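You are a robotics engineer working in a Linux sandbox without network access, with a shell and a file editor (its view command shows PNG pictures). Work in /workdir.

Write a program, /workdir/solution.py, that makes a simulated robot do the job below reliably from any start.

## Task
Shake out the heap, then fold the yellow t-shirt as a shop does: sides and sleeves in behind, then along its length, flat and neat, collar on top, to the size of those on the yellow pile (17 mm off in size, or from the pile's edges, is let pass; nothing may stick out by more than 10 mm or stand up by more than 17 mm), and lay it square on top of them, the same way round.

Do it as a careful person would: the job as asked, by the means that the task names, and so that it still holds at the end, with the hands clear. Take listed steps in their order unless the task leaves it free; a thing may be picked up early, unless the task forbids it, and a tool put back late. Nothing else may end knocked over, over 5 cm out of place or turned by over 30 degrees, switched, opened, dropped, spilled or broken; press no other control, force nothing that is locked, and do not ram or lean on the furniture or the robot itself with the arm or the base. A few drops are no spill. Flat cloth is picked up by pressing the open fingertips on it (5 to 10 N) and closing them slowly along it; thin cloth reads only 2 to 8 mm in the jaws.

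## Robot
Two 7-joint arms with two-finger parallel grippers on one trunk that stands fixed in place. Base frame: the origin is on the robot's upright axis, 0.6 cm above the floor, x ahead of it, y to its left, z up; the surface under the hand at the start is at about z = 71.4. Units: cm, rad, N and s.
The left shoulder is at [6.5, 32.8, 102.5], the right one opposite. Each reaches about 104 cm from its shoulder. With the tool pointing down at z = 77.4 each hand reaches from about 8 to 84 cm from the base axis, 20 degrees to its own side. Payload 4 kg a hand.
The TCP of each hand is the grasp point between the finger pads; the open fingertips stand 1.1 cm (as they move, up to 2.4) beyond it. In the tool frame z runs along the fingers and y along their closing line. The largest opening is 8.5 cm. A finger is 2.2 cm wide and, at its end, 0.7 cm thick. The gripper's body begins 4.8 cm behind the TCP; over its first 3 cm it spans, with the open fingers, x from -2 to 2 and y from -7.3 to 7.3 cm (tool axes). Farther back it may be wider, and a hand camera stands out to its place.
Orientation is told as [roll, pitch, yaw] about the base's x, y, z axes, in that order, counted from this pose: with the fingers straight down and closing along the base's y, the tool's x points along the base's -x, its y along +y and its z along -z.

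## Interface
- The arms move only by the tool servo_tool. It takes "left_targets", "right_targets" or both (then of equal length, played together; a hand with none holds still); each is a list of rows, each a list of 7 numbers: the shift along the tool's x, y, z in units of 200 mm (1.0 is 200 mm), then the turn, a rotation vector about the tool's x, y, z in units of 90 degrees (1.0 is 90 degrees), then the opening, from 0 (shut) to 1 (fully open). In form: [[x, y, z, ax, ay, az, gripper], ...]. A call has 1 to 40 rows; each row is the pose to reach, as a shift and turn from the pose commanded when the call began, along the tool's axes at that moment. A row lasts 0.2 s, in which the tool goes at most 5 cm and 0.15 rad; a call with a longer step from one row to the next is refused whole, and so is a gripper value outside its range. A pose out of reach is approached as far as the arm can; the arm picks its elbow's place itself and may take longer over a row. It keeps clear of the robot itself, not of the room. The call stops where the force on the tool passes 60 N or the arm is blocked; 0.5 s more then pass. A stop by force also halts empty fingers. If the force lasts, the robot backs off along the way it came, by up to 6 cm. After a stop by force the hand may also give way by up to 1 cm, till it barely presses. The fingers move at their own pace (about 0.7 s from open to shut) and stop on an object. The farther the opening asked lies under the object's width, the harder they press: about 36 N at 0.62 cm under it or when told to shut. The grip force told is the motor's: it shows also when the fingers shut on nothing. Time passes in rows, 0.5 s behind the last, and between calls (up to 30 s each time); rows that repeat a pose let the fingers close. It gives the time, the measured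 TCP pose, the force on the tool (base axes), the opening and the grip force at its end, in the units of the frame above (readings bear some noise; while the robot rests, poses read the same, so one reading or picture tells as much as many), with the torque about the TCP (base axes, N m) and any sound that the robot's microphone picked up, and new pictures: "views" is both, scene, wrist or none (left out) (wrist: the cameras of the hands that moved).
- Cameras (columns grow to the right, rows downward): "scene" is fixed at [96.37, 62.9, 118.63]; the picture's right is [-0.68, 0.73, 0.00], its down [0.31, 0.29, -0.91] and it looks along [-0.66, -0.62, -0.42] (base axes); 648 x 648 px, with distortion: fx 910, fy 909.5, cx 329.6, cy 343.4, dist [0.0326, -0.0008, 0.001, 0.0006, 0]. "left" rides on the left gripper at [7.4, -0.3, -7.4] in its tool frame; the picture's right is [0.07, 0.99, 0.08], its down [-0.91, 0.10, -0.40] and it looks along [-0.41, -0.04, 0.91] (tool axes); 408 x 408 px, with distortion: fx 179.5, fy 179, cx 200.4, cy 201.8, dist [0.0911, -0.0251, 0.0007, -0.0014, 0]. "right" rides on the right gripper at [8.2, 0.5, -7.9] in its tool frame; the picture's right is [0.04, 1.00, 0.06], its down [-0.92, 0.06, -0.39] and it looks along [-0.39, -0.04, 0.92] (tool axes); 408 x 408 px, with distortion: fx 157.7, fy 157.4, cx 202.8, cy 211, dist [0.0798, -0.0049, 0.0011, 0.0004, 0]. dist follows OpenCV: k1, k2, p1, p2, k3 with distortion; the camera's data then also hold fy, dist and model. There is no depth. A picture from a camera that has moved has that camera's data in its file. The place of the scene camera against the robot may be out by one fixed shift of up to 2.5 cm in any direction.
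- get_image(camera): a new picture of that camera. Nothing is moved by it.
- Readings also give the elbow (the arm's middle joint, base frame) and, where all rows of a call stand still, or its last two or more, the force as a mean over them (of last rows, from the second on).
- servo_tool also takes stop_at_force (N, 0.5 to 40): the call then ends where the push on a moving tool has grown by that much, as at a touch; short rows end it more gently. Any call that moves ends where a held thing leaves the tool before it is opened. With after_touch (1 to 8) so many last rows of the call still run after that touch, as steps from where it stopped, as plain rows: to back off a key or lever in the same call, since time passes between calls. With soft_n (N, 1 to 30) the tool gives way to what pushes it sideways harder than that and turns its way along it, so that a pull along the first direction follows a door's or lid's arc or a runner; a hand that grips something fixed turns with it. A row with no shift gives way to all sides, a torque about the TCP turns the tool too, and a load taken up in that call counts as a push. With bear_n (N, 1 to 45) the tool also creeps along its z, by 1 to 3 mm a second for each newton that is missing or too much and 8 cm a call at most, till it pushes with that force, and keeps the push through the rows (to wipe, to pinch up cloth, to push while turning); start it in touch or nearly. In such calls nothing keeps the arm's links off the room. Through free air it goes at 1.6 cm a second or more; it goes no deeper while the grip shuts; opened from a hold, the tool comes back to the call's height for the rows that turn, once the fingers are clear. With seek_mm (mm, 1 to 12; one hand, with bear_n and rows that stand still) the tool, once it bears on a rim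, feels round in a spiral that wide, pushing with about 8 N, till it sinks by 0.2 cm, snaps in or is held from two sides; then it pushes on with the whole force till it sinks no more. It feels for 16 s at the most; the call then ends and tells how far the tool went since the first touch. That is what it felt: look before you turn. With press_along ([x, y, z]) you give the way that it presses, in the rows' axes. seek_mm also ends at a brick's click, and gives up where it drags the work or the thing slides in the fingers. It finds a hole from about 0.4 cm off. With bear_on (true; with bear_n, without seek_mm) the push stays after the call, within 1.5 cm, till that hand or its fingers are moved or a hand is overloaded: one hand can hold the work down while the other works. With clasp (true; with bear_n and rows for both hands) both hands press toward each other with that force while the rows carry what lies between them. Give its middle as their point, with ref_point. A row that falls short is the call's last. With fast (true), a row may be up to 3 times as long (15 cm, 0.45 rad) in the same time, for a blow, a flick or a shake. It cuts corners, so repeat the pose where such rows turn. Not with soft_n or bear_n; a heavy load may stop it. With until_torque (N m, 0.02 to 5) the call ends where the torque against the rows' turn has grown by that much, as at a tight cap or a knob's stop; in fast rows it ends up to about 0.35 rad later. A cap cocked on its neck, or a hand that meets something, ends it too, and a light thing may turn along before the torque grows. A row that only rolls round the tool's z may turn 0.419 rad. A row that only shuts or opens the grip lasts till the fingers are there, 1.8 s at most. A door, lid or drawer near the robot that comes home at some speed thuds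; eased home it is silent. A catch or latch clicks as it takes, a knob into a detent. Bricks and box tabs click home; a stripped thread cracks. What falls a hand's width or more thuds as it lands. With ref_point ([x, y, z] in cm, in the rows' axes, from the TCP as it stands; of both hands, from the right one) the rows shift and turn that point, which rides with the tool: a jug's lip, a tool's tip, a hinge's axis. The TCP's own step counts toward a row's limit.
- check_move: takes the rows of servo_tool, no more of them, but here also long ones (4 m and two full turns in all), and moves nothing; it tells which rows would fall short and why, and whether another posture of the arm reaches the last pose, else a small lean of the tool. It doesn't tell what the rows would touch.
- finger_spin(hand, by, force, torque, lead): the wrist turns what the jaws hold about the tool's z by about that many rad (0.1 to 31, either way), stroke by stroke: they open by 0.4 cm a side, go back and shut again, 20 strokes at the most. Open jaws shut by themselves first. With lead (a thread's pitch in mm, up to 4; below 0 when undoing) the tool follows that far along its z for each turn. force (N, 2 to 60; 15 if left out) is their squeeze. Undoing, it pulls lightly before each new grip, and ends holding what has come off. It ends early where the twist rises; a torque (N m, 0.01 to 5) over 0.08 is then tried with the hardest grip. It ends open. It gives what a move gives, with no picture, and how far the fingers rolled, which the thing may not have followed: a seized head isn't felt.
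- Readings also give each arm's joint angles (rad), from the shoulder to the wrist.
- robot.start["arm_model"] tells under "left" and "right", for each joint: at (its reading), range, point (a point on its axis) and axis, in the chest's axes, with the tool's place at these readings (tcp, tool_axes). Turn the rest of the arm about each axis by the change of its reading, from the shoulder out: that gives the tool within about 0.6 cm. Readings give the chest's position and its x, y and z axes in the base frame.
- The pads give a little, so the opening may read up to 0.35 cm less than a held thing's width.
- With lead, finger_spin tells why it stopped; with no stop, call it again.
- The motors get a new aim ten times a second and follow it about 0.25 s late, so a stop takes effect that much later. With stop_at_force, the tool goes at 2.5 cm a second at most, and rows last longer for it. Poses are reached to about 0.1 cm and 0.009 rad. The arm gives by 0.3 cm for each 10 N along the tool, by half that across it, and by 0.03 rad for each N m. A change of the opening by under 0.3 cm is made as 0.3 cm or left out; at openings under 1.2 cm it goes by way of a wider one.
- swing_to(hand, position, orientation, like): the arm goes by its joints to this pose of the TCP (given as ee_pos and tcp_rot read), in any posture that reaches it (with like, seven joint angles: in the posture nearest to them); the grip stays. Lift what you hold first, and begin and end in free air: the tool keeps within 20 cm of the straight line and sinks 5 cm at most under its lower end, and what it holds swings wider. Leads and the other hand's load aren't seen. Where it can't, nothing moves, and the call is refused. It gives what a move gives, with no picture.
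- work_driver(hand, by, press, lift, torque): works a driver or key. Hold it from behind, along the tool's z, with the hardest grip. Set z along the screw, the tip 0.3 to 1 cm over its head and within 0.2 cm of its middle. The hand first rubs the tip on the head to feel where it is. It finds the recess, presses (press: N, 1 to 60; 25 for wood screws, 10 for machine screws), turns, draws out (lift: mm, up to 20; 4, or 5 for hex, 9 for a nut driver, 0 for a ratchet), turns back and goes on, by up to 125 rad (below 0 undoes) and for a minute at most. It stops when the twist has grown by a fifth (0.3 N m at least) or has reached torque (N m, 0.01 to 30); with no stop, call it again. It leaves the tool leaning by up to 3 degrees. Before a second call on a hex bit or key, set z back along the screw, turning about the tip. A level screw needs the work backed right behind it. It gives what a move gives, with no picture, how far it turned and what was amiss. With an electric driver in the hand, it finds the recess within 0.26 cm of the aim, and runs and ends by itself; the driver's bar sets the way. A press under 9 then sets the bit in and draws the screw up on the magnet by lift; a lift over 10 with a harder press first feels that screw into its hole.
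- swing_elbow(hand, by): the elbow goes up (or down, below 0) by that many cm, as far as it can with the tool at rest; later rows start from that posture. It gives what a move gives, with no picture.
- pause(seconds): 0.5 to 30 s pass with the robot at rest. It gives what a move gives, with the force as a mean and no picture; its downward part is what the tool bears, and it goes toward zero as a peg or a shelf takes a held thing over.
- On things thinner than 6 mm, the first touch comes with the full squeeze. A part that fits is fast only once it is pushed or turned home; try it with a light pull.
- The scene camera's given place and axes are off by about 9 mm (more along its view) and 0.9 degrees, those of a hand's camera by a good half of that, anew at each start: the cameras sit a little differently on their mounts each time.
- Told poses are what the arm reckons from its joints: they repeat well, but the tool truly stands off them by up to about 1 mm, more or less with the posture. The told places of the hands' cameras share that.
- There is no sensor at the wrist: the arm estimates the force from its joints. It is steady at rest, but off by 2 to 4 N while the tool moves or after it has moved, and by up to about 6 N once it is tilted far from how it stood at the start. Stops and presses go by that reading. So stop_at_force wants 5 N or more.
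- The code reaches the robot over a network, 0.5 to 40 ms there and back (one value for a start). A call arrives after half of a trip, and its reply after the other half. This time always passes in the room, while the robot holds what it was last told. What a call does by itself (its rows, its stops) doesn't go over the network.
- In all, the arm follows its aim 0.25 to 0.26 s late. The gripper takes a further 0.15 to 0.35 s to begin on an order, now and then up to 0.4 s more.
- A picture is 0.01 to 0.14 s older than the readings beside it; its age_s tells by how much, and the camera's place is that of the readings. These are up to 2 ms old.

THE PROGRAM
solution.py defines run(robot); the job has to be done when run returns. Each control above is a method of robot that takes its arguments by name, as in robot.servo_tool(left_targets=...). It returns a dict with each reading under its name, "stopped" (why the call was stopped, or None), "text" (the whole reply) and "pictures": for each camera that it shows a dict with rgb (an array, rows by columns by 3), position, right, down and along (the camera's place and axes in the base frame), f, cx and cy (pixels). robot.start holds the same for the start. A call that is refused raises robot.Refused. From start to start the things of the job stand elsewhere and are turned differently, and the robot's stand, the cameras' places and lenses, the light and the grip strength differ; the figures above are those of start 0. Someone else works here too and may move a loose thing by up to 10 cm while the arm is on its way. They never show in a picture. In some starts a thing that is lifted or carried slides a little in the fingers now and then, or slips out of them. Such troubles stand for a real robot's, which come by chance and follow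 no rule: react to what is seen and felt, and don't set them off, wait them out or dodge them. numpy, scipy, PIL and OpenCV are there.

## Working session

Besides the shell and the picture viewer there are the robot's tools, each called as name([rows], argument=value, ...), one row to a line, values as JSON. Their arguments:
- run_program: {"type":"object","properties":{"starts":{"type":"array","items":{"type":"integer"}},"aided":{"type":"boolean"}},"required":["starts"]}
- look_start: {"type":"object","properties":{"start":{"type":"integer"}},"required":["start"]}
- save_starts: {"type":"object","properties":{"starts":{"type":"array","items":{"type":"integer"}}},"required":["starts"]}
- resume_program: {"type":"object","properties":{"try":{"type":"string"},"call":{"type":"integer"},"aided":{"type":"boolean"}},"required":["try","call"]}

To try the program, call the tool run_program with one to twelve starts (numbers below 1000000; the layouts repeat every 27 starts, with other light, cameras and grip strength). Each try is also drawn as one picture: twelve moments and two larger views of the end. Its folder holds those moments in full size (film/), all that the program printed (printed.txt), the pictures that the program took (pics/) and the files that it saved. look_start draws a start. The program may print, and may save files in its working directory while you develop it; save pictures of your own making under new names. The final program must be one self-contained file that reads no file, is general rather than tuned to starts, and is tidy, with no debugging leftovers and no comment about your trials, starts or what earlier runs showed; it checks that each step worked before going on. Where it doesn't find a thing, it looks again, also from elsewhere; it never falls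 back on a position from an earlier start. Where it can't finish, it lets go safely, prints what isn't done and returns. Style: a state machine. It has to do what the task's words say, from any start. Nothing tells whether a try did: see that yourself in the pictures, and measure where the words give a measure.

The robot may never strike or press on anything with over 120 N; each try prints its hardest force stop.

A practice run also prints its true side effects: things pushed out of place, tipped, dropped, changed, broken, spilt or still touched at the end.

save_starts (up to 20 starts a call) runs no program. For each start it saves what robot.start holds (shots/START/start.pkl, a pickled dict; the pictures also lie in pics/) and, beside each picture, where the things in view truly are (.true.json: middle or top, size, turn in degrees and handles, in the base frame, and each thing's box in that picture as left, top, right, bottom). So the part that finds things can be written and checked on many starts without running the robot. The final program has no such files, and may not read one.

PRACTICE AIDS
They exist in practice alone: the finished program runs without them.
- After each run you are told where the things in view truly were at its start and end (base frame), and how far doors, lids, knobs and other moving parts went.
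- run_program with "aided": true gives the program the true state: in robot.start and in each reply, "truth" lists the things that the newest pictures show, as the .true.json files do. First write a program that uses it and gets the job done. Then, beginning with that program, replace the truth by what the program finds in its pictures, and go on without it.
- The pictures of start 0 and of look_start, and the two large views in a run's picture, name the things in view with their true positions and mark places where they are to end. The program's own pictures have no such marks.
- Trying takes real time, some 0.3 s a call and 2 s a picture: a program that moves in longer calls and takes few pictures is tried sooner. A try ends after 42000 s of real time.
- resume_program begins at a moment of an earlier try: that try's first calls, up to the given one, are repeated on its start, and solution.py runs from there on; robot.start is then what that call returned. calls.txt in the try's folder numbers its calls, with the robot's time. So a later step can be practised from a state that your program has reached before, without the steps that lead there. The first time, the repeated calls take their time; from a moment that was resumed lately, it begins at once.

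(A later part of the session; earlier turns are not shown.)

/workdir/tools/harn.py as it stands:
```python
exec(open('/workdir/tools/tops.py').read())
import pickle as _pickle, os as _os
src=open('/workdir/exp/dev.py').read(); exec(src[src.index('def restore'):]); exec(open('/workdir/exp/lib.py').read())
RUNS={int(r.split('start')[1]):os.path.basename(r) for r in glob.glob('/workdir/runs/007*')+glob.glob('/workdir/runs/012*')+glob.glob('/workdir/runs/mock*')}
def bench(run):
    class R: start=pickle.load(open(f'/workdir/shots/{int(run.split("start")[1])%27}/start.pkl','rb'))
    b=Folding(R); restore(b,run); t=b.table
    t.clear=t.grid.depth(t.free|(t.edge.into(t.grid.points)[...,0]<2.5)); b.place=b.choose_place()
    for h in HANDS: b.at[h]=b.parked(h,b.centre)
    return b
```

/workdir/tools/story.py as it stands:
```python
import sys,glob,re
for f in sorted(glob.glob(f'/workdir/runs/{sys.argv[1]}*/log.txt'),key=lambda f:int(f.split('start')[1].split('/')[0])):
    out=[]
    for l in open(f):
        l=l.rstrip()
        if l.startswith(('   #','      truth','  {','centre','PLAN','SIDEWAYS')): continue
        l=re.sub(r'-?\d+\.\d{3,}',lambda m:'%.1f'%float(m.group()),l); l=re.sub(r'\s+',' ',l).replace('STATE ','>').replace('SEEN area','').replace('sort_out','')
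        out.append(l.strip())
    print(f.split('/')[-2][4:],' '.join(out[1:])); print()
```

```bash
cd /workdir && cat src/s_states.py
```

```text
# ---------------------------------------------------------------- the job

FOLDED = np.array([22.3, 18.5])           # length and width of a shirt on the pile
FOLDED_PRINT = np.array([-3.5, 0.8])      # the middle of its print
PACKET = np.array([21.3, 17.7])           # its size as it shows before it is laid there
PACKET_LEEWAY = np.array([2.2, 1.8])
HEM_SHORT = 1.3          # how far short of the collar's tips the hem is to end
CURL = 0.8               # how far outside a side's crease the fold is aimed
HEM_BITE = 2.5


def blend(a, b, share, turn):
    """The frame that share of the way from a to b, which differ by that turn."""
    return Frame(a.origin + share * (b.origin - a.origin), a.angle + share * turn)


def arc(xy, crease, land):
    """The course that folds a held point over a crease (a frame on it that points the way of the fold)."""
    radius = -crease.into(xy)[0]
    return [Stop(xy + crease.ahead * radius * (t + (1 - np.cos(np.pi * t)) / 2),
                 np.sin(np.pi * t) * (0.8 * radius + 0.3) + land * t, over=t) for t in np.arange(1, 7) / 6]


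class Folding(Hands):
    """The state machine. Each state is a method that gives the next state, or None at the end."""

    def __init__(self, robot):
        super().__init__(robot)
        self.place = None         # where the shirt is to lie flat, front down
        self.blot = None          # the cloth as last seen
        self.shirt = None         # the shirt's own frame as last seen
        self.laid = None          # the frame between the hands that have just laid it on the table
        self.corners = []         # (tip, way inward) of the two corners to take next
        self.shaken = False
        self.hem_lays = 0         # how often it has been laid by its hem since it was last shaken out
        self.face_up = True
        self.troubles = 0
        self.done = False

    def work(self, state):
        """Runs the states; after a step that fails, the shirt is put down and looked at anew."""
        while state:
            mark(self, state)  #DEV
            try:
                state = state()
            except (Trouble, self.robot.Refused) as trouble:
                print(f"{state.__name__}: {trouble}")
                self.troubles += 1
                if state == self.finish:
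                    return
                state = self.finish if self.place is None or self.troubles > V['troubles'] else self.recover
            if state in (self.pick_up, self.pick_up_by_seam, self.lift_by_tips) and self.reading["time"] > V['seconds']:
                state = self.finish

    # -- seeing the cloth

    def look(self, xy=None, span=54.0, height=0.3, hand=None, park=True):
        """Finds the cloth in a picture that takes in so much of the table round a place."""
        xy = self.place.out((21, 0)) if xy is None else xy
        near = self.nearer_hand(xy)
        for h, wider in ((hand, 0), (hand, 8)) if hand else ((near, 0), (other(near), 0), (near, 10)):
            turn = np.clip(wrap(self.table.edge.angle - self.arm[h].bearing(xy)), -0.6, 0.6)
            view = self.overlook(h, xy, span + wider, turn, park)
            if view is None:
                continue
            self.follow_pile(view, 2.5)
            pile = np.c_[np.tile(self.pile.out(rectangle(24, 20)), (2, 1)), [self.z] * 4 + [self.pile_z] * 4]
            self.blot = find_cloth(view, self.centre, self.z + height, pile)
            if self.blot:
                if park: snap(self)  #DEV
                return self.blot
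        raise Trouble("the shirt wasn't seen")

    def is_face_up(self, flat):
        """Whether the front of the shirt's lower part faces up; as believed where that can't be seen."""
        if self.blot.grid.area(self.blot.inked) < 3:
            return self.face_up and not flat
        return self.blot.grid.area(self.blot.wheels) > 0.8

    def showing(self, rim):
        """These points of the shirt's rim as they show from above, where the collar droops over the edge."""
        drooping = np.maximum(-3.0 - self.table.edge.into(self.shirt.out(rim))[:, 0], 0)
        return rim - np.outer(drooping, (1, 0))

    def find_laid_hem(self, laid):
        """Tells whether the hem's corners show about where they have just been laid."""
        self.shirt = laid
        for _ in range(2):
            (a, _), (b, _) = self.corners = [self.blot.corner(self.shirt, xy) for xy in HEM_CORNERS]
            self.shirt = Frame((a + b) / 2, angle_of(across(b - a)))
        return np.linalg.norm(laid.into([a, b]) - HEM_CORNERS, axis=1).max() < 9 and 24 < np.linalg.norm(a - b) < 36

    # -- states

    def survey(self):
        self.look_round()
        self.calibrate_cameras()
        heap = self.map_table()
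        self.touch_table(heap)
        self.place = self.choose_place()
        save_survey(self, heap)  #DEV
        return self.sort_out

    def choose_place(self):
        """The best place for the flat shirt: collar at the near edge, clear of things, hem in reach."""
        edge = self.table.edge

        def cost(place):
            rim = self.off_things(place.out(RIM))
            reach = max(np.linalg.norm(place.out((21, -21.5 * SIDE[h])) - self.arm[h].shoulder[:2]) for h in HANDS)
            ledge = edge.into(place.out([[41.6, 9.3], [41.6, -9.3]]))[:, 0].min()
            tight = np.maximum([3.5 - rim[RIM[:, 0] > 20].min(), 4 - rim[RIM[:, 0] < 20].min()], 0)
            return (np.sum(1.2 * tight + (0.4, 1.0) * tight ** 2) + 0.08 * max(0, reach - 62) ** 2
                    + 0.4 * max(0, -ledge) ** 2 + 0.3 * ledge + 20 * wrap(place.angle + np.pi - edge.angle) ** 2)

        middle = edge.into(self.centre)[1]
        return min((Frame(edge.out((v, middle + u)), edge.angle + np.pi + turn) for v, u, turn
                    in product(np.arange(39, 45, 0.5), np.arange(-12, 12.1, 0.5), np.arange(-0.2, 0.31, 0.1))), key=cost)

    def sort_out(self):
        """Looks how the shirt lies, and picks what brings it nearer to lying flat on its front."""
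        laid, self.laid = self.laid, None
        blot = self.look()
        if self.off_things(self.place.out(RIM)).min() < 1:
            self.place = self.choose_place()
        agreement, self.shirt = blot.hem()
        print('SEEN area %.0f hem %.2f ink %.1f/%.1f' % (blot.area, agreement, blot.grid.area(blot.inked), blot.grid.area(blot.wheels)))  #DEV
        if not self.shaken or blot.area < 500:
            return self.pick_up
        if laid is self.place and blot.area < 1120:
            return self.pick_up_by_seam if self.find_laid_hem(laid) else self.pick_up
        if agreement < 0.87:
            if laid is not self.place:
                return self.pick_corners(laid) if laid else self.pick_up
            self.face_up = self.is_face_up(True)
            return self.lift_by_hem if self.find_laid_hem(laid) else self.pick_up
        rim = self.showing(BODY_RIM)
        body = blot.fit(rim, self.shirt)
        flat = blot.agreement(rim, body) > 0.8 and abs(body.into(self.shirt.origin)[0]) < 2.5
        self.face_up = self.is_face_up(flat)
        print('   flat %.2f up %s rolled %.1f off' % (blot.agreement(rim, body), self.face_up, body.into(self.shirt.origin)[0]), self.place.into(body.origin), np.degrees(wrap(body.angle - self.place.angle)))  #DEV
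        if not flat or self.face_up or abs(wrap(body.angle - self.place.angle)) > 0.25 \
                or np.linalg.norm(body.origin - self.place.origin) > 5:
            self.corners = [blot.corner(self.shirt, xy) for xy in HEM_CORNERS]
            return self.lift_by_hem
        self.shirt = body
        return self.fold_first_side

    def pick_corners(self, laid):
        """Picks the ends of a straight edge as long as the hem, or else those of the longest diagonal."""
        blot = self.blot
        x, y = laid.into(blot.outline).T
        ends = [blot.outline[np.argmax(x + side * y)] for side in (1, -1)]
        edges = [(end, tip) for end, tip in product(ends, blot.tips(2.5))
                 if 25 < np.linalg.norm(tip - end) < 34 and laid.into(tip)[0] < -15 and blot.bend(end, tip) < 1.85]
        if edges:
            a, b = min(edges, key=lambda edge: blot.bend(*edge))
            if across(b - a) @ (blot.middle - a) < 0:
                a, b = b, a
            self.shirt = Frame((a + b) / 2, angle_of(across(b - a)))
            self.face_up = self.is_face_up(blot.area > 1250)
        else:
            a, b = max(product(ends, blot.outline[x < x.min() + 2.5]), key=lambda pair: np.linalg.norm(pair[0] - pair[1]))
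        self.corners = [(tip, blot.inward(tip)) for tip in (a, b)]
        print('PICK', bool(edges), laid.into(a), laid.into(b))  #DEV
        return self.lift_by_hem if edges else self.lift_by_tips if np.linalg.norm(a - b) > 40 else self.pick_up

    def pick_up(self):
        """Takes the shirt with one hand by the end that stands out most."""
        blot = self.blot
        tip = blot.outline[np.argmax(np.linalg.norm(blot.outline - blot.middle, axis=1)
                                     + 3 * np.minimum(self.table.grid.read(self.table.room, blot.outline), 6))]
        self.take(self.nearer_hand(tip), self.grip_at(tip, blot.inward(tip), 3.0, strict=0.3))
        return self.shake_out

    def pick_up_by_seam(self):
        """Takes the upper side seam of a shirt that lies flattened the wrong way, with its seams in the middle."""
        xy = self.shirt.out((5, 0))
        self.take(self.nearer_hand(xy), Grip(xy + 2 * self.shirt.left, self.shirt.left, 4.5, 0.3, 0.0))
        return self.shake_out

    def take(self, hand, grip, park=True):
        for _, p, shut in self.pinches(hand, grip):
            if park or self.clearance({hand: p}) > 2:
                return self.pinch({hand: [p, shut]}, grip.thick, park)
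        raise Trouble("the shirt can't be reached")

    def shake_out(self):
        """Shakes the shirt from one hand, then from its lowest end, and takes the end that is lowest then."""
        hand = max(HANDS, key=self.holds)
        self.trail(hand)
        self.let_go(hand)
        self.go({hand: self.parked(hand, self.centre),
                 other(hand): self.raised(other(hand), self.at[other(hand)], self.z + 20)}, step=9)
        self.trail(other(hand))
        self.shaken, self.hem_lays = True, 0
        return self.spread

    def trail(self, hand):
        """Shakes the held shirt, trails it over the table, and takes its last end with the other hand."""
        line = Frame(self.place.out((22, 0)), self.table.edge.angle + SIDE[hand] * np.pi / 2)
        self.carry({hand: self.raised(hand, self.at[hand], self.z + 22)},
                   {hand: self.carrying(hand, line.out((-12, 0)), 58)}, step=9)
        self.shake(hand)
        self.carry({hand: self.carrying(hand, line.out((-14, 0)), 50)},
                   {hand: self.carrying(hand, line.out((23, 0)), 17)}, step=6)
        outline = self.look(line.out((-8, 0)), 40, 0.6, other(hand), park=False).outline
        away = outline - self.at[hand][:2]
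        tip = outline[np.argmax(np.linalg.norm(away, axis=1) * (away @ line.ahead < 0))]
        self.take(other(hand), self.grip_at(tip, self.blot.inward(tip), 3.0, strict=0.3), park=False)

    def lift_by_tips(self):
        """Takes the two corners that were picked, to spread the shirt between them."""
        edge = self.table.edge
        grips = [self.grip_at(*corner, 2.6, strict=0.5) for corner in sorted(self.corners, key=lambda c: -c[0] @ edge.left)]
        turn = wrap(angle_of(edge.left) - angle_of(grips[0].xy - grips[1].xy))
        paths = self.plan(grips, [[Stop(g.xy, 20, turn, 0)] for g in grips], edge.ahead, HANDS)
        if not paths:
            return self.pick_up
        self.pinch(paths)
        return self.spread

    def spread(self):
        """Stretches and shakes the shirt between both hands, and draws it over the near edge onto the table."""
        span = (self.at["left"] - self.at["right"])[:3]
        start = Frame((self.at["left"] + self.at["right"]) / 2, angle_of(span) - np.pi / 2)
        edge = self.table.edge
        lane = Frame(edge.out((0, edge.into(self.place.out((22, 0)))[1])), edge.angle)
        turn, width = wrap(edge.angle - start.angle), np.linalg.norm(span) - 3
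        yaws = {h: self.at[h][YAW] for h in HANDS}

        def station(ahead, height, share=1.0, aside=0.0, narrower=0.0):
            frame = blend(start, Frame(lane.out((ahead, aside)), 0), share, turn)
            return self.carrying_pair(frame, width - narrower, height, {h: yaws[h] + share * turn for h in HANDS})

        def crowding(end):
            aside, narrower = end
            room = self.off_things(lane.out([[33, aside + s * (width - narrower) / 2] for s in (1, -1)]))
            return 4 * np.maximum(6.5 - room, 0).sum() + narrower + 0.7 * abs(aside)

        self.carry(*[station(6, 20 + 28 * share, share) for share in np.linspace(0, 1, 4)], step=8)
        self.shake(*HANDS)
        while width < 52 and (self.force("right") - self.force("left"))[:2] @ edge.left < 8:
            width += 2
            self.carry(station(6, 48))
        width -= 2
        print('WIDTH', width)  #DEV
        self.carry(station(6, 48))
        self.shake(*HANDS)
        aside, narrower = min(product(range(-7, 8), range(11)), key=crowding)
        print('END', aside, narrower)  #DEV
        self.carry(station(-6, 44, aside=aside), station(-3, 12, aside=aside), station(26, 10, aside=aside),
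                   station(33, 4, aside=aside, narrower=narrower))
        self.laid, self.face_up = Frame(lane.out((33, aside)), lane.angle), True
        self.let_go(*HANDS)
        return self.sort_out

    def hem_plan(self, hem, corners, goal, over, by_edge):
        """Paths that take the shirt by its hem's corners and lay it in the goal, turned over or not."""
        grips = [self.grip_at(*corner, HEM_BITE) for corner in corners]
        way = -1 if over else 1
        turn = wrap(angle_of(way * goal.ahead) - hem.angle)
        if abs(turn) > 2.3:
            return None
        inset = HEM_BITE / np.sqrt(2)
        back = self.table.edge.into(goal.origin)[0]
        laying = ([(back - 6, 48), (back + 5, 44), (back + 3, 12), (back / 2, 9)] if by_edge else [(26, 48), (26, 36), (15, 18)])
        laying = [(*s, 0.5) for s in laying] + [(inset + 5, 5, 0.2 + 0.6 * over), (inset, 0.8, over)]
        frames = [Frame(goal.out((x, 0)), hem.angle + turn) for x, _, _ in laying]
        start = Frame(hem.out((9, 0)), hem.angle)
        courses = []
        for side in (1, -1):
            held = (0, side * (HEM[1] - inset))
            courses.append([Stop(blend(start, frames[0], share, turn).out(held), height, share * turn)
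                            for share, height in ((0, 16), (0.25, 32), (0.6, 44))]
                           + [Stop(frame.out(held), height, turn, part)
                              for frame, (_, height, part) in zip(frames, laying)])
        return self.plan(grips, courses, hem.ahead)

    def lift_by_hem(self):
        """Lays the shirt on its front in its place; or sideways first, where the hands have to change corners."""
        goal = self.place
        paths = self.hem_plan(self.shirt, self.corners, goal, self.face_up, True)
        sign = SIDE[self.nearer_hand(self.centre)]
        for turn in sign * np.array([-1.5, -1.7, -1.9, 1.5, 1.3, 1.7, -1.3]):
            if not paths:
                goal = Frame(self.place.out((24, 0)) - 15 * heading(self.place.angle + turn), self.place.angle + turn)
                later = [(goal.out(xy), unit(goal.ahead - np.sign(xy[1]) * goal.left)) for xy in HEM_CORNERS]
                paths = (self.hem_plan(goal, later, self.place, False, True)
                         and self.hem_plan(self.shirt, self.corners, goal, self.face_up, False))
                print('SIDEWAYS', turn, bool(paths))  #DEV
        self.hem_lays += 1
        if not paths or self.hem_lays > 6:
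            return self.pick_up
        self.pinch(paths)
        self.follow(paths, 0, 4, step=8)
        if goal is self.place:
            self.shake(*HANDS)
        self.follow(paths, 4)
        self.laid, self.face_up = goal, False
        self.wipe_off({h: unit(np.sign(goal.into(self.at[h][:2])[1]) * goal.left - goal.ahead) for h in HANDS})
        return self.sort_out if goal is self.place else self.change_corners

    def change_corners(self):
        """Finds the corners of the hem that has been laid sideways, for the hands to take them the other way."""
        laid, self.laid = self.laid, None
        self.look()
        return self.lift_by_hem if self.find_laid_hem(laid) else self.sort_out

    def fold(self, grips, crease, landings):
        """Folds the gripped cloth over a crease, with a hand for each grip, and sets it down at these heights."""
        way = crease.ahead
        paths = self.plan(grips, [arc(g.xy, crease, land) for g, land in zip(grips, landings)], way)
        if not paths:
            raise Trouble("the fold is out of reach")
        self.pinch(paths, grips[0].thick)
        self.follow(paths, 0, 3, step=3.0)
        self.follow(paths, 3, step=3.0)
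        self.wipe_off({h: 2 * (g.inward @ way) * way - g.inward for h, g in zip(paths, grips)})

    def fold_side(self, side, line):
        """Folds in a side and its sleeve along a line of the shirt's frame."""
        shirt, blot, flip = self.shirt, self.blot, np.array([1, side])
        outward = side * shirt.left
        low, high = shirt.out(line) + CURL * outward
        corner, inward = blot.corner(shirt, HEM * flip)
        cuff = blot.farthest(outward, shirt.out(SLEEVE * flip), 7)
        slack = np.clip(SLEEVE[1] - 1.5 - side * shirt.into(cuff)[1], 0, 4)
        high = high - 0.3 * slack * outward
        grips = [self.grip_at(corner, unit(inward - 0.3 * outward), 3.5, giving_way=shirt.ahead),
                 self.grip_at(cuff, blot.inward(cuff), 3.0, strict=0.5)]
        self.fold(grips, Frame(low, angle_of(high - low) - side * np.pi / 2), (1.1, 1.3))

    def fold_first_side(self):
        """Folds in the side that is toward the pile."""
        self.fold_side(1, CREASE)
        rim = self.showing(RIM[(RIM[:, 1] < 6.5) & (RIM[:, 1] > -16)])
        self.shirt = self.look(self.shirt.out((21, 0)), height=0.5).fit(rim, self.shirt)
        print('SIDE', self.blot.agreement(rim, self.shirt), profile(self.blot, self.shirt, (2, 10, 20, 30, 38)))  #DEV
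        if self.blot.agreement(rim, self.shirt) < 0.7 or np.abs(self.blot.flank(self.shirt, CREASE) - CREASE).max() > 2:
            raise Trouble("the first side doesn't lie neatly")
        return self.fold_second_side

    def fold_second_side(self):
        """Folds in the other side, at the pile's width from the first crease."""
        self.fold_side(-1, self.blot.flank(self.shirt, CREASE) - CREASE * [0, 2])
        strip, length, width = self.look(self.shirt.out((21, 0)), height=0.9).box(self.shirt.angle)
        print('STRIP', length, width, self.blot.excess(strip, length, width), profile(self.blot, self.shirt, (2, 10, 20, 30, 38)))  #DEV
        if abs(width - CREASE[:, 1].sum()) > 2 or length < 40 or self.blot.excess(strip, length, width) > 2:
            raise Trouble("the second side doesn't lie neatly")
        return self.fold_length

    def end_grips(self, frame, aside, bite, gap, thick):
        """Grips through all layers on the rear end of a folded piece, so far to each side of its middle line."""
        grips = []
        for side in (1, -1):
            line = frame.out(np.linspace((-30, side * aside), (0, side * aside), 300))
            xy = line[np.argmax(self.blot.inside(line) > 0)] + bite * frame.ahead
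            grips.append(Grip(xy, unit(frame.ahead - 0.3 * side * frame.left), gap, 0.6, thick))
        return grips

    def fold_length(self):
        """Folds the hem onto the shoulders."""
        strip, _, width = self.blot.box(self.shirt.angle)
        grips = self.end_grips(strip, width / 2 - V['in2'], V['bite2'], 5.4, 0.35)
        hem = strip.into([grip.xy for grip in grips])[:, 0].mean() - V['bite2']
        self.fold(grips, Frame(strip.out((hem + (COLLAR[0] - V['short']) / 2, 0)), strip.angle), (V['land2'], V['land2']))
        self.shirt = Frame(strip.out((FOLDED[0] / 2, 0)), strip.angle)
        return self.stack

    def measure_fold(self):
        """Finds the folded shirt and checks its shape."""
        self.shirt, *size = self.look(self.shirt.origin, 42, 1.5).box(self.shirt.angle)
        print('PACKET', *size, self.blot.excess(self.shirt, *size), profile(self.blot, self.shirt, (-8, -4, 0, 4, 8)))  #DEV
        if np.any(np.abs(size - PACKET) > V['tol'] + PACKET_LEEWAY) or self.blot.excess(self.shirt, *size) > V['tol'] + 1.2:
            raise Trouble("the fold isn't neat")

    def find_pile(self):
        for hand, distance in ((self.nearer_hand(self.pile.origin), 34), ("left", 50), ("right", 50)):
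            view = self.watch(hand, self.pile.origin, self.pile_z, distance)
            if view and self.follow_pile(view, 0.7):
                return
        raise Trouble("the pile wasn't seen")

    def stack(self):
        """Lifts the folded shirt by its fold, and draws it over the pile's far end onto the pile, front up."""
        self.find_pile()
        self.measure_fold()
        packet, pile = self.shirt, Frame(self.pile.origin, self.pile.angle + np.pi)
        grips = self.end_grips(packet, V['aside4'], V['bite4'], 4.8, V['thick4'])
        turn, top = wrap(pile.angle - packet.angle), self.pile_z - self.z
        rear, courses = packet.into([grip.xy for grip in grips])[:, 0].mean(), []
        for grip in grips:
            x, y = packet.into(grip.xy)
            courses.append([Stop(packet.out((x + ahead, y)), height, 0, over)
                            for ahead, height, over in V['up4']]
                           + [Stop(pile.out((ahead, y * V['wide4'])), top + height, turn, over)
                              for ahead, height, over in (*V['down4'], (V['end4'] + rear - x, V['land4'], 1.0))])
        paths = self.plan(grips, courses, packet.ahead)
        if not paths:
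            raise Trouble("the pile is out of reach")
        self.pinch(paths, grips[0].thick)
        self.follow(paths, 0, 3, step=3.0)
        self.follow(paths, 3, 6, step=3.5)
        self.follow(paths, 6, step=2.0)
        self.wipe_off({h: unit(pile.ahead + 0.2 * s * pile.left) for h, s in zip(paths, (1, -1))}, 3.0)
        return self.check

    def check(self):
        """Looks whether the shirt lies flat and square on the pile, print up and the same way round."""
        near = self.nearer_hand(self.pile.origin)
        for hand, wider in ((near, 0), (other(near), 0), (near, 8)):
            views = [self.overlook(hand, self.pile.origin, span + wider, aside=aside)
                     for span, aside in ((44, 0), (36, 0.2), (36, -0.2))]
            self.blot = blot = all(views) and find_cloth(views[0], self.pile.origin, self.pile_z + 2.0, None)
            if blot:
                break
        else:
            raise Trouble("the pile wasn't seen")
        top, *size = blot.box(self.pile.angle)
        grid = Grid(self.pile.origin, FOLDED - 2.5, 0.25, self.pile.angle)
        usual, highest = np.percentile(relief(views, grid, self.pile_z + np.arange(0, 8, 0.1)), [50, 97]) - self.pile_z
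        print('RESULT', self.pile.into(top.origin), np.degrees(top.angle - self.pile.angle), *size, blot.excess(self.pile, *FOLDED), blot.excess(top, *size), blot.step(top), 'HEIGHT', usual + self.pile_z - self.z, highest + self.pile_z - self.z, blot.grid.area(blot.inked), blot.inked.any() and self.pile.into(blot.grid.middle(blot.inked)), profile(blot, self.pile, (-8, -4, 0, 4, 8)))  #DEV
        self.done = (blot.excess(self.pile, *FOLDED) < V['tol'] + 1.6 and highest - usual < V['tol'] + 1.6
                     and blot.step(top) < V['tol'] + 0.8 and blot.grid.area(blot.inked) > 35
                     and np.linalg.norm(self.pile.into(blot.grid.middle(blot.inked)) - FOLDED_PRINT) < 3)
        return self.finish if self.done else self.take_back

    def take_back(self):
        """Takes a shirt that lies badly off the pile again."""
        hand = self.nearer_hand(self.pile.origin)
        grip = Grip(self.pile.out((5, 0)), self.pile.ahead, 4.0, 0.0, 0.0)
        for _, p, shut in self.pinches(hand, grip, floor=self.pile_z - self.z + 1.5)[:1]:
            self.pinch({hand: [p, shut]})
        raise Trouble("the shirt didn't lie neatly on the pile")

    def recover(self):
        """Brings what the hands still hold over the middle of the table, and lets it go there."""
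        hands = [h for h in HANDS if self.holds(h)]
        if hands:
            hand = hands[0]
            self.let_go(other(hand))
            self.go({h: self.raised(h, self.at[h], max(self.at[h][Z], self.z + 12)) for h in HANDS})
            self.travel({other(hand): self.parked(other(hand), self.centre)})
            self.go({hand: self.raised(hand, self.at[hand], self.z + 50)},
                    *({hand: self.carrying(hand, self.centre, height)} for height in (55, 10)), step=7)
        self.let_go(*HANDS)
        return self.sort_out

    def finish(self):
        """Lets go, takes the hands clear, and says what is left undone."""
        if any(self.holds(h) for h in HANDS):
            self.recover()
        if self.centre is not None:
            self.travel({h: self.parked(h, self.centre) for h in HANDS})


def run(robot):
    job = Folding(robot)
    job.work(job.survey)
    print("The shirt lies folded on the pile." if job.done else "Not done: the shirt isn't folded and on the pile.")
```

```bash
cd /workdir && cat exp/dev.py exp/lib.py exp/f2.py mk.sh rs.sh; ls tools; cat tools/st.sh; cat tools/finals.py; cat tools/rel.py; cat tools/lint.py; ls
```

```text
import time as _time, pickle as _pickle
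np.set_printoptions(precision=2, suppress=True, linewidth=160)
import builtins as _b, traceback as _tb
_LOG=None
def print(*a,**k):
    global _LOG
    if _LOG is None: _LOG=open('log.txt','w')
    k['file']=_LOG; k['flush']=True; _b.print(*a,**k)
class Spy:
    """development wrapper: logs calls and keeps pictures"""
    def __init__(s, robot):
        s._r=robot; s.start=robot.start; s.Refused=robot.Refused; s.n=0; s.t0=_time.time(); s.last=robot.start; s.truth=None
        if 'left_ee_pos' not in s.start:
            o=s.pause(seconds=.5); s.start={**s.start,**o}
        s._truth(s.start)
    def _truth(s,o):
        for t in o.get('truth') or []:
            if t['name']=='yellow t-shirt': s.truth=t; return t
    def __getattr__(s,name):
        f=getattr(s._r,name)
        def call(**kw):
            try: o=f(**kw)
            except s.Refused as e:
                print(f'   #{s.n}+ {name} REFUSED {e}',flush=True); raise
            s.n+=1
            extra={k:v for k,v in kw.items() if not k.endswith('targets') and k not in('like','orientation','position')}
            n=[k[0]+str(len(v)) for k,v in kw.items() if k.endswith('targets')]
            line=f"   #{s.n} {name} {' '.join(n)} {extra or ''} t={o.get('time','')} real={_time.time()-s.t0:.0f}"
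            if 'left_ee_pos' in o:
                s.last=o
                for h in HANDS:
                    if h+'_targets' in kw or kw.get('hand')==h or name=='pause':
                        line+=f" | {h[0]} {o[h+'_ee_pos']} F{o[h+'_contact_force']} o={o[h+'_opening']}"
            odd=[l for l in o['text'].split('\n') if not l.startswith(('time','left_','right_','chest','taken')) and 'joints allow' not in l]
            print(line,*[l[:230] for l in odd],flush=True)
            if o.get('pictures'):
                t=s._truth(o)
                if t: print('      truth',t['own_corners'],'neck',t['neck'],'open',t['lies_open'],'top',t['top_z'],{k:v for k,v in t.items() if k not in('name','centre','corners','top_z','own_corners','lies_open','neck','box')} or '')
                _pickle.dump({'pictures':o['pictures'],'truth':o.get('truth'),'state':{k:v for k,v in s.last.items() if k not in('pictures','truth')}},open(f'c{s.n:03d}.pkl','wb'))
            return o
        return call
def run(robot):
    try: main(robot)
    except Exception as e:
        print(_tb.format_exc()); _b.print('EXC',repr(e)[:150])
        if type(robot).__name__=='Mock': raise

import os as _os
def start_number():
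    d=_os.getcwd(); return int(d.rsplit('start',1)[1]) if 'start' in d else int(_os.environ['START'])
def restore(b,run):
    S=_pickle.load(open(f'/workdir/runs/{run}/survey.pkl','rb'))
    for h in HANDS: vars(b.eye[h]).update(S['eye'][h])
    b.z,b.pile_z,b.centre=S['z'],S['pile_z'],S['centre']; b.pile=Frame(S['pile']['origin'],S['pile']['angle'])
    t=b.table=object.__new__(Table); t.grid=Grid(S['heap'],(130,130),.5); t.top,t.room=S['top'],S['room']; t.free=t.room>0; t.edge=Frame(S['edge']['origin'],S['edge']['angle'])

V=dict(seconds=500,troubles=12,in2=3.6,bite2=3.2,short=1.7,land2=1.9,wide4=1.07,aside4=4.9,bite4=3.0,thick4=.5,end4=8.1,land4=1.8,up4=((3, 7, 0.2), (10, 16, 0.4), (17, 25, 0.5)),down4=((-15, 23, 0.5), (-15, 19.0, 0.5), (-3, 13, 0.65), (4, 6, 0.85)),tol=0,stop=0)
def is_mock(b): return type(b.robot._r).__name__=='Mock'
def snap(b):
    if not is_mock(b): b.robot.get_image(camera='scene')
def profile(B,F,xs):
    o=F.into(B.outline); return [(x,round(float(o[abs(o[:,0]-x)<1,1].min()),1),round(float(o[abs(o[:,0]-x)<1,1].max()),1)) for x in xs if (abs(o[:,0]-x)<1).any()]
def save_survey(b,heap):
    E=b.table.edge
    print('centre',b.centre,E.into(b.centre),'z',b.z,'pile',b.pile.origin,np.degrees(b.pile.angle),b.pile_z,'place',E.into(b.place.origin),np.degrees(wrap(b.place.angle-np.pi-E.angle)))
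    _pickle.dump(dict(z=b.z,pile_z=b.pile_z,pile=vars(b.pile),centre=b.centre,eye={h:vars(e) for h,e in b.eye.items()},edge=vars(E),heap=heap,top=b.table.top,room=b.table.room),open('survey.pkl','wb'))
def mark(b,state):
    print('STATE',state.__name__,b.robot.n)
    if state.__name__=='fold_first_side' and V['stop']: V['troubles']=0
    _pickle.dump(dict(state=state.__name__,shirt=b.shirt and (b.shirt.origin,b.shirt.angle),laid=b.laid and (b.laid.origin,b.laid.angle),corners=b.corners,shaken=b.shaken,face_up=b.face_up),open(f's{b.robot.n:03d}.pkl','wb'))
    if is_mock(b): b.robot._r.state(b,state.__name__)
def resumed(robot,run,call,sv=None):
    b=Folding(Spy(robot)); restore(b,sv or run); t=b.table
    t.clear=t.grid.depth(t.free|(t.edge.into(t.grid.points)[...,0]<2.5)); b.place=b.choose_place()
    _os.system(f'cp /workdir/runs/{sv or run}/survey.pkl .')
    S=_pickle.load(open(f'/workdir/runs/{run}/s{call:03d}.pkl','rb')) if call else dict(state='sort_out',shirt=None,laid=[],sides=[],shaken=True)
    b.shirt=S['shirt'] and Frame(*S['shirt']); b.laid,b.shaken=Frame(*S['laid']) if 'corners' in S and S['laid'] else None,S['shaken']; b.corners=S.get('corners'); S['state']=S['state'].replace('fold_side','fold_first_side').replace('smooth_sleeves','fold_first_side').replace('draw_from_edge','stack'); b.face_up=S.get('face_up',True)
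    if b.laid and np.allclose(b.laid.origin,b.place.origin): b.laid=b.place
    if S['state'] not in('sort_out','stack','check','draw_from_edge'): b.look(None if S['state'] not in('fold_second_side','fold_length') else b.shirt.out((21,0)),height=.9 if S['state']=='fold_length' else .4)
    return b,getattr(b,S['state'])
def main(robot):
    print(" ",V); b=Folding(Spy(robot)); b.work(b.survey); print('DONE',b.done)
#!/bin/bash
cd /workdir; cat src/[a-y]_*.py exp/dev.py exp/lib.py exp/$1.py > solution.py; python3 tools/lint.py solution.py; date
#!/bin/bash
# rs.sh RUN CALL 'variants'
cat > /workdir/exp/r.py <<F
def main(robot):
    V.update(dict($3)); print(" ",V); b,state=resumed(robot,'$1',$2); b.work(state)
F
/workdir/mk.sh r
big.py
both.py
common.py
contacts.py
creases.py
diagset.py
ed.py
finals.py
harn.py
joints.py
kin0.py
layouts.json
lg.sh
lint.py
maps.py
mock.py
mont.py
moved.py
pinches.py
place.py
rel.py
res.sh
seq.py
st.sh
stereo.py
story.py
summ.py
t_ba.py
t_cls.py
t_cls2.py
t_col.py
t_map.py
tipsheet.py
top.py
tops.py
unf.py
wr.py
wring.py
#!/bin/bash
cd /workdir; python3 tools/story.py $1 | sed -E 's/\[\([^]]*\]//g; s/END -?[0-9]+ [0-9]+//g; s/lift_by_//g; s/fold_//g; s/ink //g; s/ 0.0\/0.0//g; s/>spread [0-9]+ WIDTH/W/g; s/PICK (T|F)[a-z]+ \[[^]]*\] \[[^]]*\]/P\1/g; s/rolled ([-0-9.]+) off \[[^]]*\] [-0-9.]+/r\1/g; s/ +/ /g' | grep .
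exec(open('/workdir/tools/harn.py').read())
import re
T=[]
def dent(B,top):
    hull=B.grid.depth(B.grid.fill(B.grid.hull(B.mask))); x,y=top.into(B.outline).T; d=B.grid.read(hull,B.outline)
    return [d[(x<8)&(y*s>6)].max() for s in(1,-1)]
for f in sorted(sum((glob.glob(f'/workdir/runs/{r}*/log.txt') for r in sys.argv[1:]),[])):
    run=f.split('/')[-2]; txt=open(f).read()
    for n,res in zip(re.findall(r'STATE check (\d+)',txt),re.findall(r'RESULT (.*)',txt)):
        S=survey(run); V3=[v for v in views(run,S,int(n)+1)][:3]; v=V3[0]; P=S['P']
        B=find_cloth(v,P.origin,S['pile_z']+2,None); t,*size=B.box(P.angle)
        G,im=top(V3[0],S,(29,27),1/13,P.origin,S['pile_z']+2-S['z'],P.angle); marks(G,im,v)
        cv2.polylines(im,[G.to_cells(P.out(rectangle(22.9,18.9))).round().astype('i4')],True,(0,0,255),1)
        g=Grid(P.origin,FOLDED-2.5,.25,P.angle); u,h=np.percentile(relief(V3,g,S['pile_z']+np.arange(0,8,.1)),[50,97])-S['z']
        im=label(im,'%s #%d %.1fx%.1f dent %.1f %.1f ex %.1f'%(run[1:3]+'_'+run[9:],v.n,*size,*dent(B,t),B.excess(P,*FOLDED)))
        T.append(label(im,'usual %.1f high %.1f %s'%(u,h,'true %.1f'%(v.truth['top_z']-S['z']) if v.truth else ''),370))
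sheet(T,4)
exec(open('/workdir/tools/harn.py').read())
import re
T=[]
for f in sorted(sum((glob.glob(f'/workdir/runs/{r}*/log.txt') for r in sys.argv[1:]),[])):
    run=f.split('/')[-2]; txt=open(f).read()
    for n,res in zip(re.findall(r'STATE check (\d+)',txt),re.findall(r'RESULT (.*)',txt)):
        S=survey(run); V3=[v for v in views(run,S,int(n)+1)][:3]; v=V3[0]; P=S['P']
        g=Grid(P.origin,(28,26),.25,P.angle); H=relief(V3,g,S['pile_z']+np.arange(-1,6,.1))-S['z']
        im=cv2.applyColorMap(np.clip((H-3.5)/5*255,0,255).astype('u1'),cv2.COLORMAP_TURBO)[...,::-1]
        y,=g.draw(v,S['pile_z']+2,v.yellowness()); im[y<.5]=0
        im=cv2.resize(im,None,fx=2.5,fy=2.5,interpolation=cv2.INTER_NEAREST)
        T.append(label(im,'%s %s'%(run[1:3]+'_'+run[9:],'true %.1f'%(v.truth['top_z']-S['z']) if v.truth else '')))
bar=cv2.applyColorMap(np.tile(np.linspace(255,0,280)[:,None],(1,60)).astype('u1'),cv2.COLORMAP_TURBO)[...,::-1]
for z in range(4,9): bar=label(bar,z,int((8.5-z)/5*280))
sheet(T+[bar],6)
import ast,sys,builtins,symtable,re
src=open(sys.argv[1]).read(); top=symtable.symtable(src,'s','exec')
G={s.get_name() for s in top.get_symbols() if s.is_assigned() or s.is_imported() or s.is_namespace()}|set(dir(builtins))
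def walk(t):
    for s in t.get_symbols():
        if s.is_global() and s.is_referenced() and s.get_name() not in G: print('UNDEFINED',s.get_name(),'in',t.get_name())
    for c in t.get_children(): walk(c)
walk(top)
tree=ast.parse(src); have=set()
for n in ast.walk(tree):
    if isinstance(n,ast.FunctionDef): have.add(n.name)
    if isinstance(n,ast.Attribute) and isinstance(n.ctx,ast.Store): have.add(n.attr)
    if isinstance(n,ast.ClassDef): have|={t.id for a in n.body if isinstance(a,ast.Assign) for t in ast.walk(a) if isinstance(t,ast.Name)}
for n in ast.walk(tree):
    if isinstance(n,ast.Attribute) and isinstance(n.value,ast.Name) and n.value.id=='self' and n.attr not in have: print('NO ATTR',n.attr,n.lineno)
if len(sys.argv)>2:
    for name in sorted(have|(G-set(dir(builtins)))):
        if len(re.findall(r'\b'+name+r'\b',src))<2: print('unused',name)
exp
mk.sh
old
pics
rs.sh
runs
shots
solution.py
src
start0
tools
view
```

```bash
cd /workdir && python3 tools/finals.py 024 && ./tools/st.sh 024 | cut -c1-900; ls runs/024_start81 | head -30; cat runs/024_start81/printed.txt | head
```

```text
start81 > 51 263 hem 0.00 >pick_up 55 >shake_out 60 W 43.2 > 96 982 hem 0.82 36.8/6.4 PT >hem 100 > 113 1258 hem 1.00 flat 0.88 up False r1.4 >first_side 117 SIDE 0.9 first_side: the first side doesn't lie neatly >recover 133 > 134 1007 hem 0.68 >pick_up 138 >shake_out 143 W 51.0 > 181 1093 hem 0.00 PF >tips 185 W 47.9 > 200 1064 hem 1.00 flat 0.58 up True r10.1 >hem 204 > 217 1462 hem 1.00 flat 1.00 up False r0.1 >first_side 221 SIDE 1.0 >second_side 237 STRIP 43.9 17.1 0.8 >length 253 >stack 265 PACKET 22.2 17.6 0.2 >check 286 RESULT [-0.12 -0.21] -0.6 22.8 18.3 0.5 0.3 0.3 HEIGHT 7.1 8.1 56.7 [-3.69 0.28] >finish 295 DONE True
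start83 > 51 263 hem 0.00 >pick_up 55 >shake_out 60 W 48.9 > 98 579 hem 0.48 PF >tips 102 MISSED ['left'] MISSED ['left'] W 50.9 > 134 521 hem 0.00 PT >hem 138 > 151 1159 hem 0.00 >hem 155 > 168 1228 hem 0.00 >hem 172 > 185 1286 hem 0.85 >hem 189 > 202 1312 hem 1.00 flat 0.98 up False r1.0 >first_side 206 SIDE 0.7 >second_side 222 STRIP 42.2 17.5 0.8 >length 238 >stack 250 PACKET 21.4 17.9 0.6 >check 271 RESULT [-0.14 0.08] -1.3 22.8 19.2 1.2 0.8 0.5 HEIGHT 6.9 7.6 48.3 [-2.59 1.84] >finish 280 DONE True
start86 POSTURE right [1.07, 0.7, 2.1, 2.0, -0.6, 1.6, -0.3] > 52 273 hem 0.00 >pick_up 56 >shake_out 61 W 46.6 > 96 748 hem 0.60 PT >hem 100 >change_corners 112 >hem 116 > 129 POSTURE right [2.9, -0.6, 1.6, 0.6, 0.9, 2.1, -0.92] 1400 hem 1.00 flat 0.97 up False r0.5 >hem 134 hem: a hand didn't get to its place >recover 140 > 145 302 hem 0.00 >pick_up 149 >shake_out 154 W 45.3 > 190 764 hem 0.66 PF >tips 194 W 44.3 > 211 668 hem 0.63 PF >tips 215 >spread 220 spread: the cloth slipped out of a hand >recover 232 > 237 327 hem 0.00 >pick_up 241 >shake_out 246 W 46.0 > 281 756 hem 0.72 PF >finish 285 DONE False
start88 > 51 311 hem 0.00 >pick_up 55 >shake_out 60 W 47.0 > 96 673 hem 0.00 PF >pick_up 100 >shake_out 105 W 47.2 > 141 630 hem 0.47 PF >pick_up 145 >shake_out 150 W 48.4 > 186 949 hem 0.00 38.1/4.4 PF >tips 190 W 50.7 > 208 1098 hem 1.00 flat 0.68 up True r10.1 >hem 212 > 225 1437 hem 1.00 54.3/6.2 flat 0.91 up True r0.0 >hem 229 >change_corners 241 >hem 245 > 258 1419 hem 1.00 flat 0.99 up False r-0.3 >first_side 262 SIDE 1.0 >second_side 278 STRIP 45.0 17.1 0.2 >length 295 >stack 307 PACKET 21.2 16.8 0.6 >check 328 RESULT [-0.52 -0.04] -1.4 22.3 18.5 0.8 0.7 0.3 HEIGHT 6.6 7.8 54.2 [-3.45 0.1 ] >finish 337 DONE True
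start89 > 51 360 hem 0.00 >pick_up 55 >shake_out 60 W 48.0 > 96 1037 hem 1.00 flat 0.54 up True r10.7 >hem 100 > 113 1446 hem 1.00 flat 1.00 up False r0.1 >first_side 117 SIDE 1.0 >second_side 133 STRIP 43.3 17.8 0.7 >length 149 >stack 161 PACKET 21.4 17.4 0.3 >check 182 RESULT [-0.51 -0.13] 0.7 23.8 18.7 1.3 0.4 0.5 HEIGHT 6.3 7.2 60.3 [-2.63 0.56] >finish 191 DONE True
start91 > 51 284 hem 0.00 13.2/0.8 >pick_up 55 >shake_out 60 W 47.9 > 96 997 hem 0.98 flat 0.55 up True r14.4 >hem 100 > 113 1499 hem 1.00 flat 1.00 up False r-0.1 >first_side 117 SIDE 1.0 >second_side 133 STRIP 44.1 17.3 0.4 >length 149 >stack 163 PACKET 22.3 17.7 0.6 >check 184 RESULT [0.34 0.28] -0.0 23.1 18.3 0.7 0.4 0.5 HEIGHT 7.5 7.8 63.4 [-2.44 1.6 ] >finish 193 DONE True
start93 > 54 332 hem 0.00 >pick_up 58 >shake_out 63 W 46.8 > 100 859 hem 0.74 PT >hem 104 > 117 1333 hem 1.00 58.3/8.0 flat 0.80 up True r1.5 >hem 121 >change_corners 133 POSTURE left [-2.7, -0.6, -1.7, 0.8, -0.7, 2.1, 0.3] >hem 138 > 151 1386 hem 1.00 flat 1.00 up False r0.3 >first_side 155 SIDE 0.9 >second_side 171 STRIP 42.5 17.4 0.4 >length 187 >stack 199 PACKET 21.4 18.2 0.6 >check 220 RESULT [-0.06 -0.07] -2.3 23.0 19.8 2.0 0.9 0.8 HEIGHT 6.6 7.1 65.0 [-2.67 1.15] >take_back 229 take_back: the shirt didn't lie neatly on the pile >recover 234 > 239 344 hem 0.00 47.3/3.1 >pick_up 243 >shake_out 248 W 49.9 > 285 704 hem 0.69 PF >finish 289 DONE False
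start95 > 51 350 hem 0.00 >pick_up 55 >shake_out 60 W 47.2 > 96 870 hem 0.71 15.8/1.3 PT >hem 100 > 113 1402 hem 1.00 flat 0.84 up False r0.8 >first_side 118 SIDE 1.0 >second_side 134 STRIP 43.4 16.9 0.8 >length 150 >stack 162 PACKET 21.0 17.4 0.4 >check 183 RESULT [0.01 0.44] -1.0 23.2 18.2 0.8 0.6 0.5 HEIGHT 6.9 7.9 50.8 [-3.24 1.51] >finish 192 DONE True
start96 > 51 347 hem 0.00 >pick_up 55 >shake_out 60 W 50.1 spread: the cloth slipped out of a hand >recover 96 > 101 297 hem 0.00 >pick_up 105 >shake_out 110 W 51.4 > 146 937 hem 0.00 PF >tips 150 W 45.5 > 167 973 hem 0.98 flat 0.54 up True r13.1 >hem 171 > 184 1474 hem 1.00 flat 1.00 up False r0.1 >first_side 188 SIDE 1.0 >second_side 204 STRIP 43.2 17.2 0.4 >length 220 MISSED ['right'] >stack 238 PACKET 21.6 17.8 0.5 >check 259 RESULT [-0.43 0.47] 0.1 22.4 18.4 1.5 1.1 0.5 HEIGHT 7.1 8.0 68.6 [-3.67 1.92] >finish 268 DONE True
start100 > 51 326 hem 0.00 >pick_up 55 >shake_out 60 W 44.4 > 96 733 hem 0.00 PF >pick_up 100 >shake_out 105 W 49.5 > 143 674 hem 0.70 PT >hem 147 MISSED ['left'] > 166 1345 hem 1.00 58.3/8.3 flat 0.88 up True r1.6 >hem 170 >change_corners 182 POSTURE left [-2.4, -0.8, -1.7, 0.7, -0.9, 2.0, 0.25] >hem 187 > 200 1341 hem 1.00 flat 0.71 up False r0.5 >hem 204 > 217 1340 hem 1.00 flat 1.00 up False r0.3 >first_side 221 SIDE 0.9 >second_side 237 STRIP 42.8 16.1 0.5 >length 254 >stack 266 PACKET 20.9 16.0 0.5 >check 287 RESULT [-0.22 0.09] -2.8 23.3 17.4 0.8 0.5 0.3 HEIGHT 6.8 7.8 64.04 [-3.29 1.44] >finish 296 DONE True
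start101 > 51 354 hem 0.00 >pick_up 55 >shake_out 60 W 46.9 > 97 822 hem 0.00 PF >tips 101 W 51.5 > 119 1071 hem 1.00 flat 0.65 up True r11.2 >hem 123 > 136 1446 hem 1.00 flat 1.00 up False r-0.1 >first_side 140 SIDE 1.0 >second_side 156 STRIP 43.8 16.9 0.4 >length 172 >stack 185 PACKET 21.8 16.8 0.6 >check 206 RESULT [-0.32 -0.15] -3.7 22.8 17.4 0.6 0.6 0.6 HEIGHT 7.0 8.2 54.6 [-2.74 0.63] >finish 215 DONE True
start102 > 51 258 hem 0.00 >pick_up 55 >shake_out 60 W 47.6 > 97 893 hem 0.71 PT >hem 101 > 114 1215 hem 0.75 >hem 118 > 131 1237 hem 0.97 flat 0.92 up False r1.0 >first_side 135 SIDE 0.8 first_side: the first side doesn't lie neatly >recover 151 > 152 990 hem 0.73 >pick_up 156 >shake_out 161 W 48.3 > 198 1001 hem 1.00 flat 0.51 up True r12.1 >hem 202 > 215 1435 hem 1.00 52.4/8.8 flat 0.90 up True r0.6 >hem 219 >change_corners 231 POSTURE left [-2.62, -0.7, -1.7, 0.9, -0.75, 2.0, 0.3] >hem 236 > 249 1473 hem 1.00 flat 0.99 up False r0.2 >first_side 253 SIDE 1.0 >second_side 270 STRIP 43.4 17.1 0.6 >length 286 MISSED ['right'] >stack 304 PACKET 24.8 17.4 1.6 stack: the fold isn't neat >recover 311 > 312 386 hem 0.00 >finish 316 DONE False
c005.pkl
c008.pkl
c011.pkl
c014.pkl
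c017.pkl
c020.pkl
c023.pkl
c026.pkl
c029.pkl
c032.pkl
c035.pkl
c038.pkl
c041.pkl
c044.pkl
c047.pkl
c054.pkl
c055.pkl
c060.pkl
c066.pkl
c071.pkl
c079.pkl
c084.pkl
c099.pkl
c100.pkl
c105.pkl
c107.pkl
c110.pkl
c113.pkl
c116.pkl
c117.pkl
```

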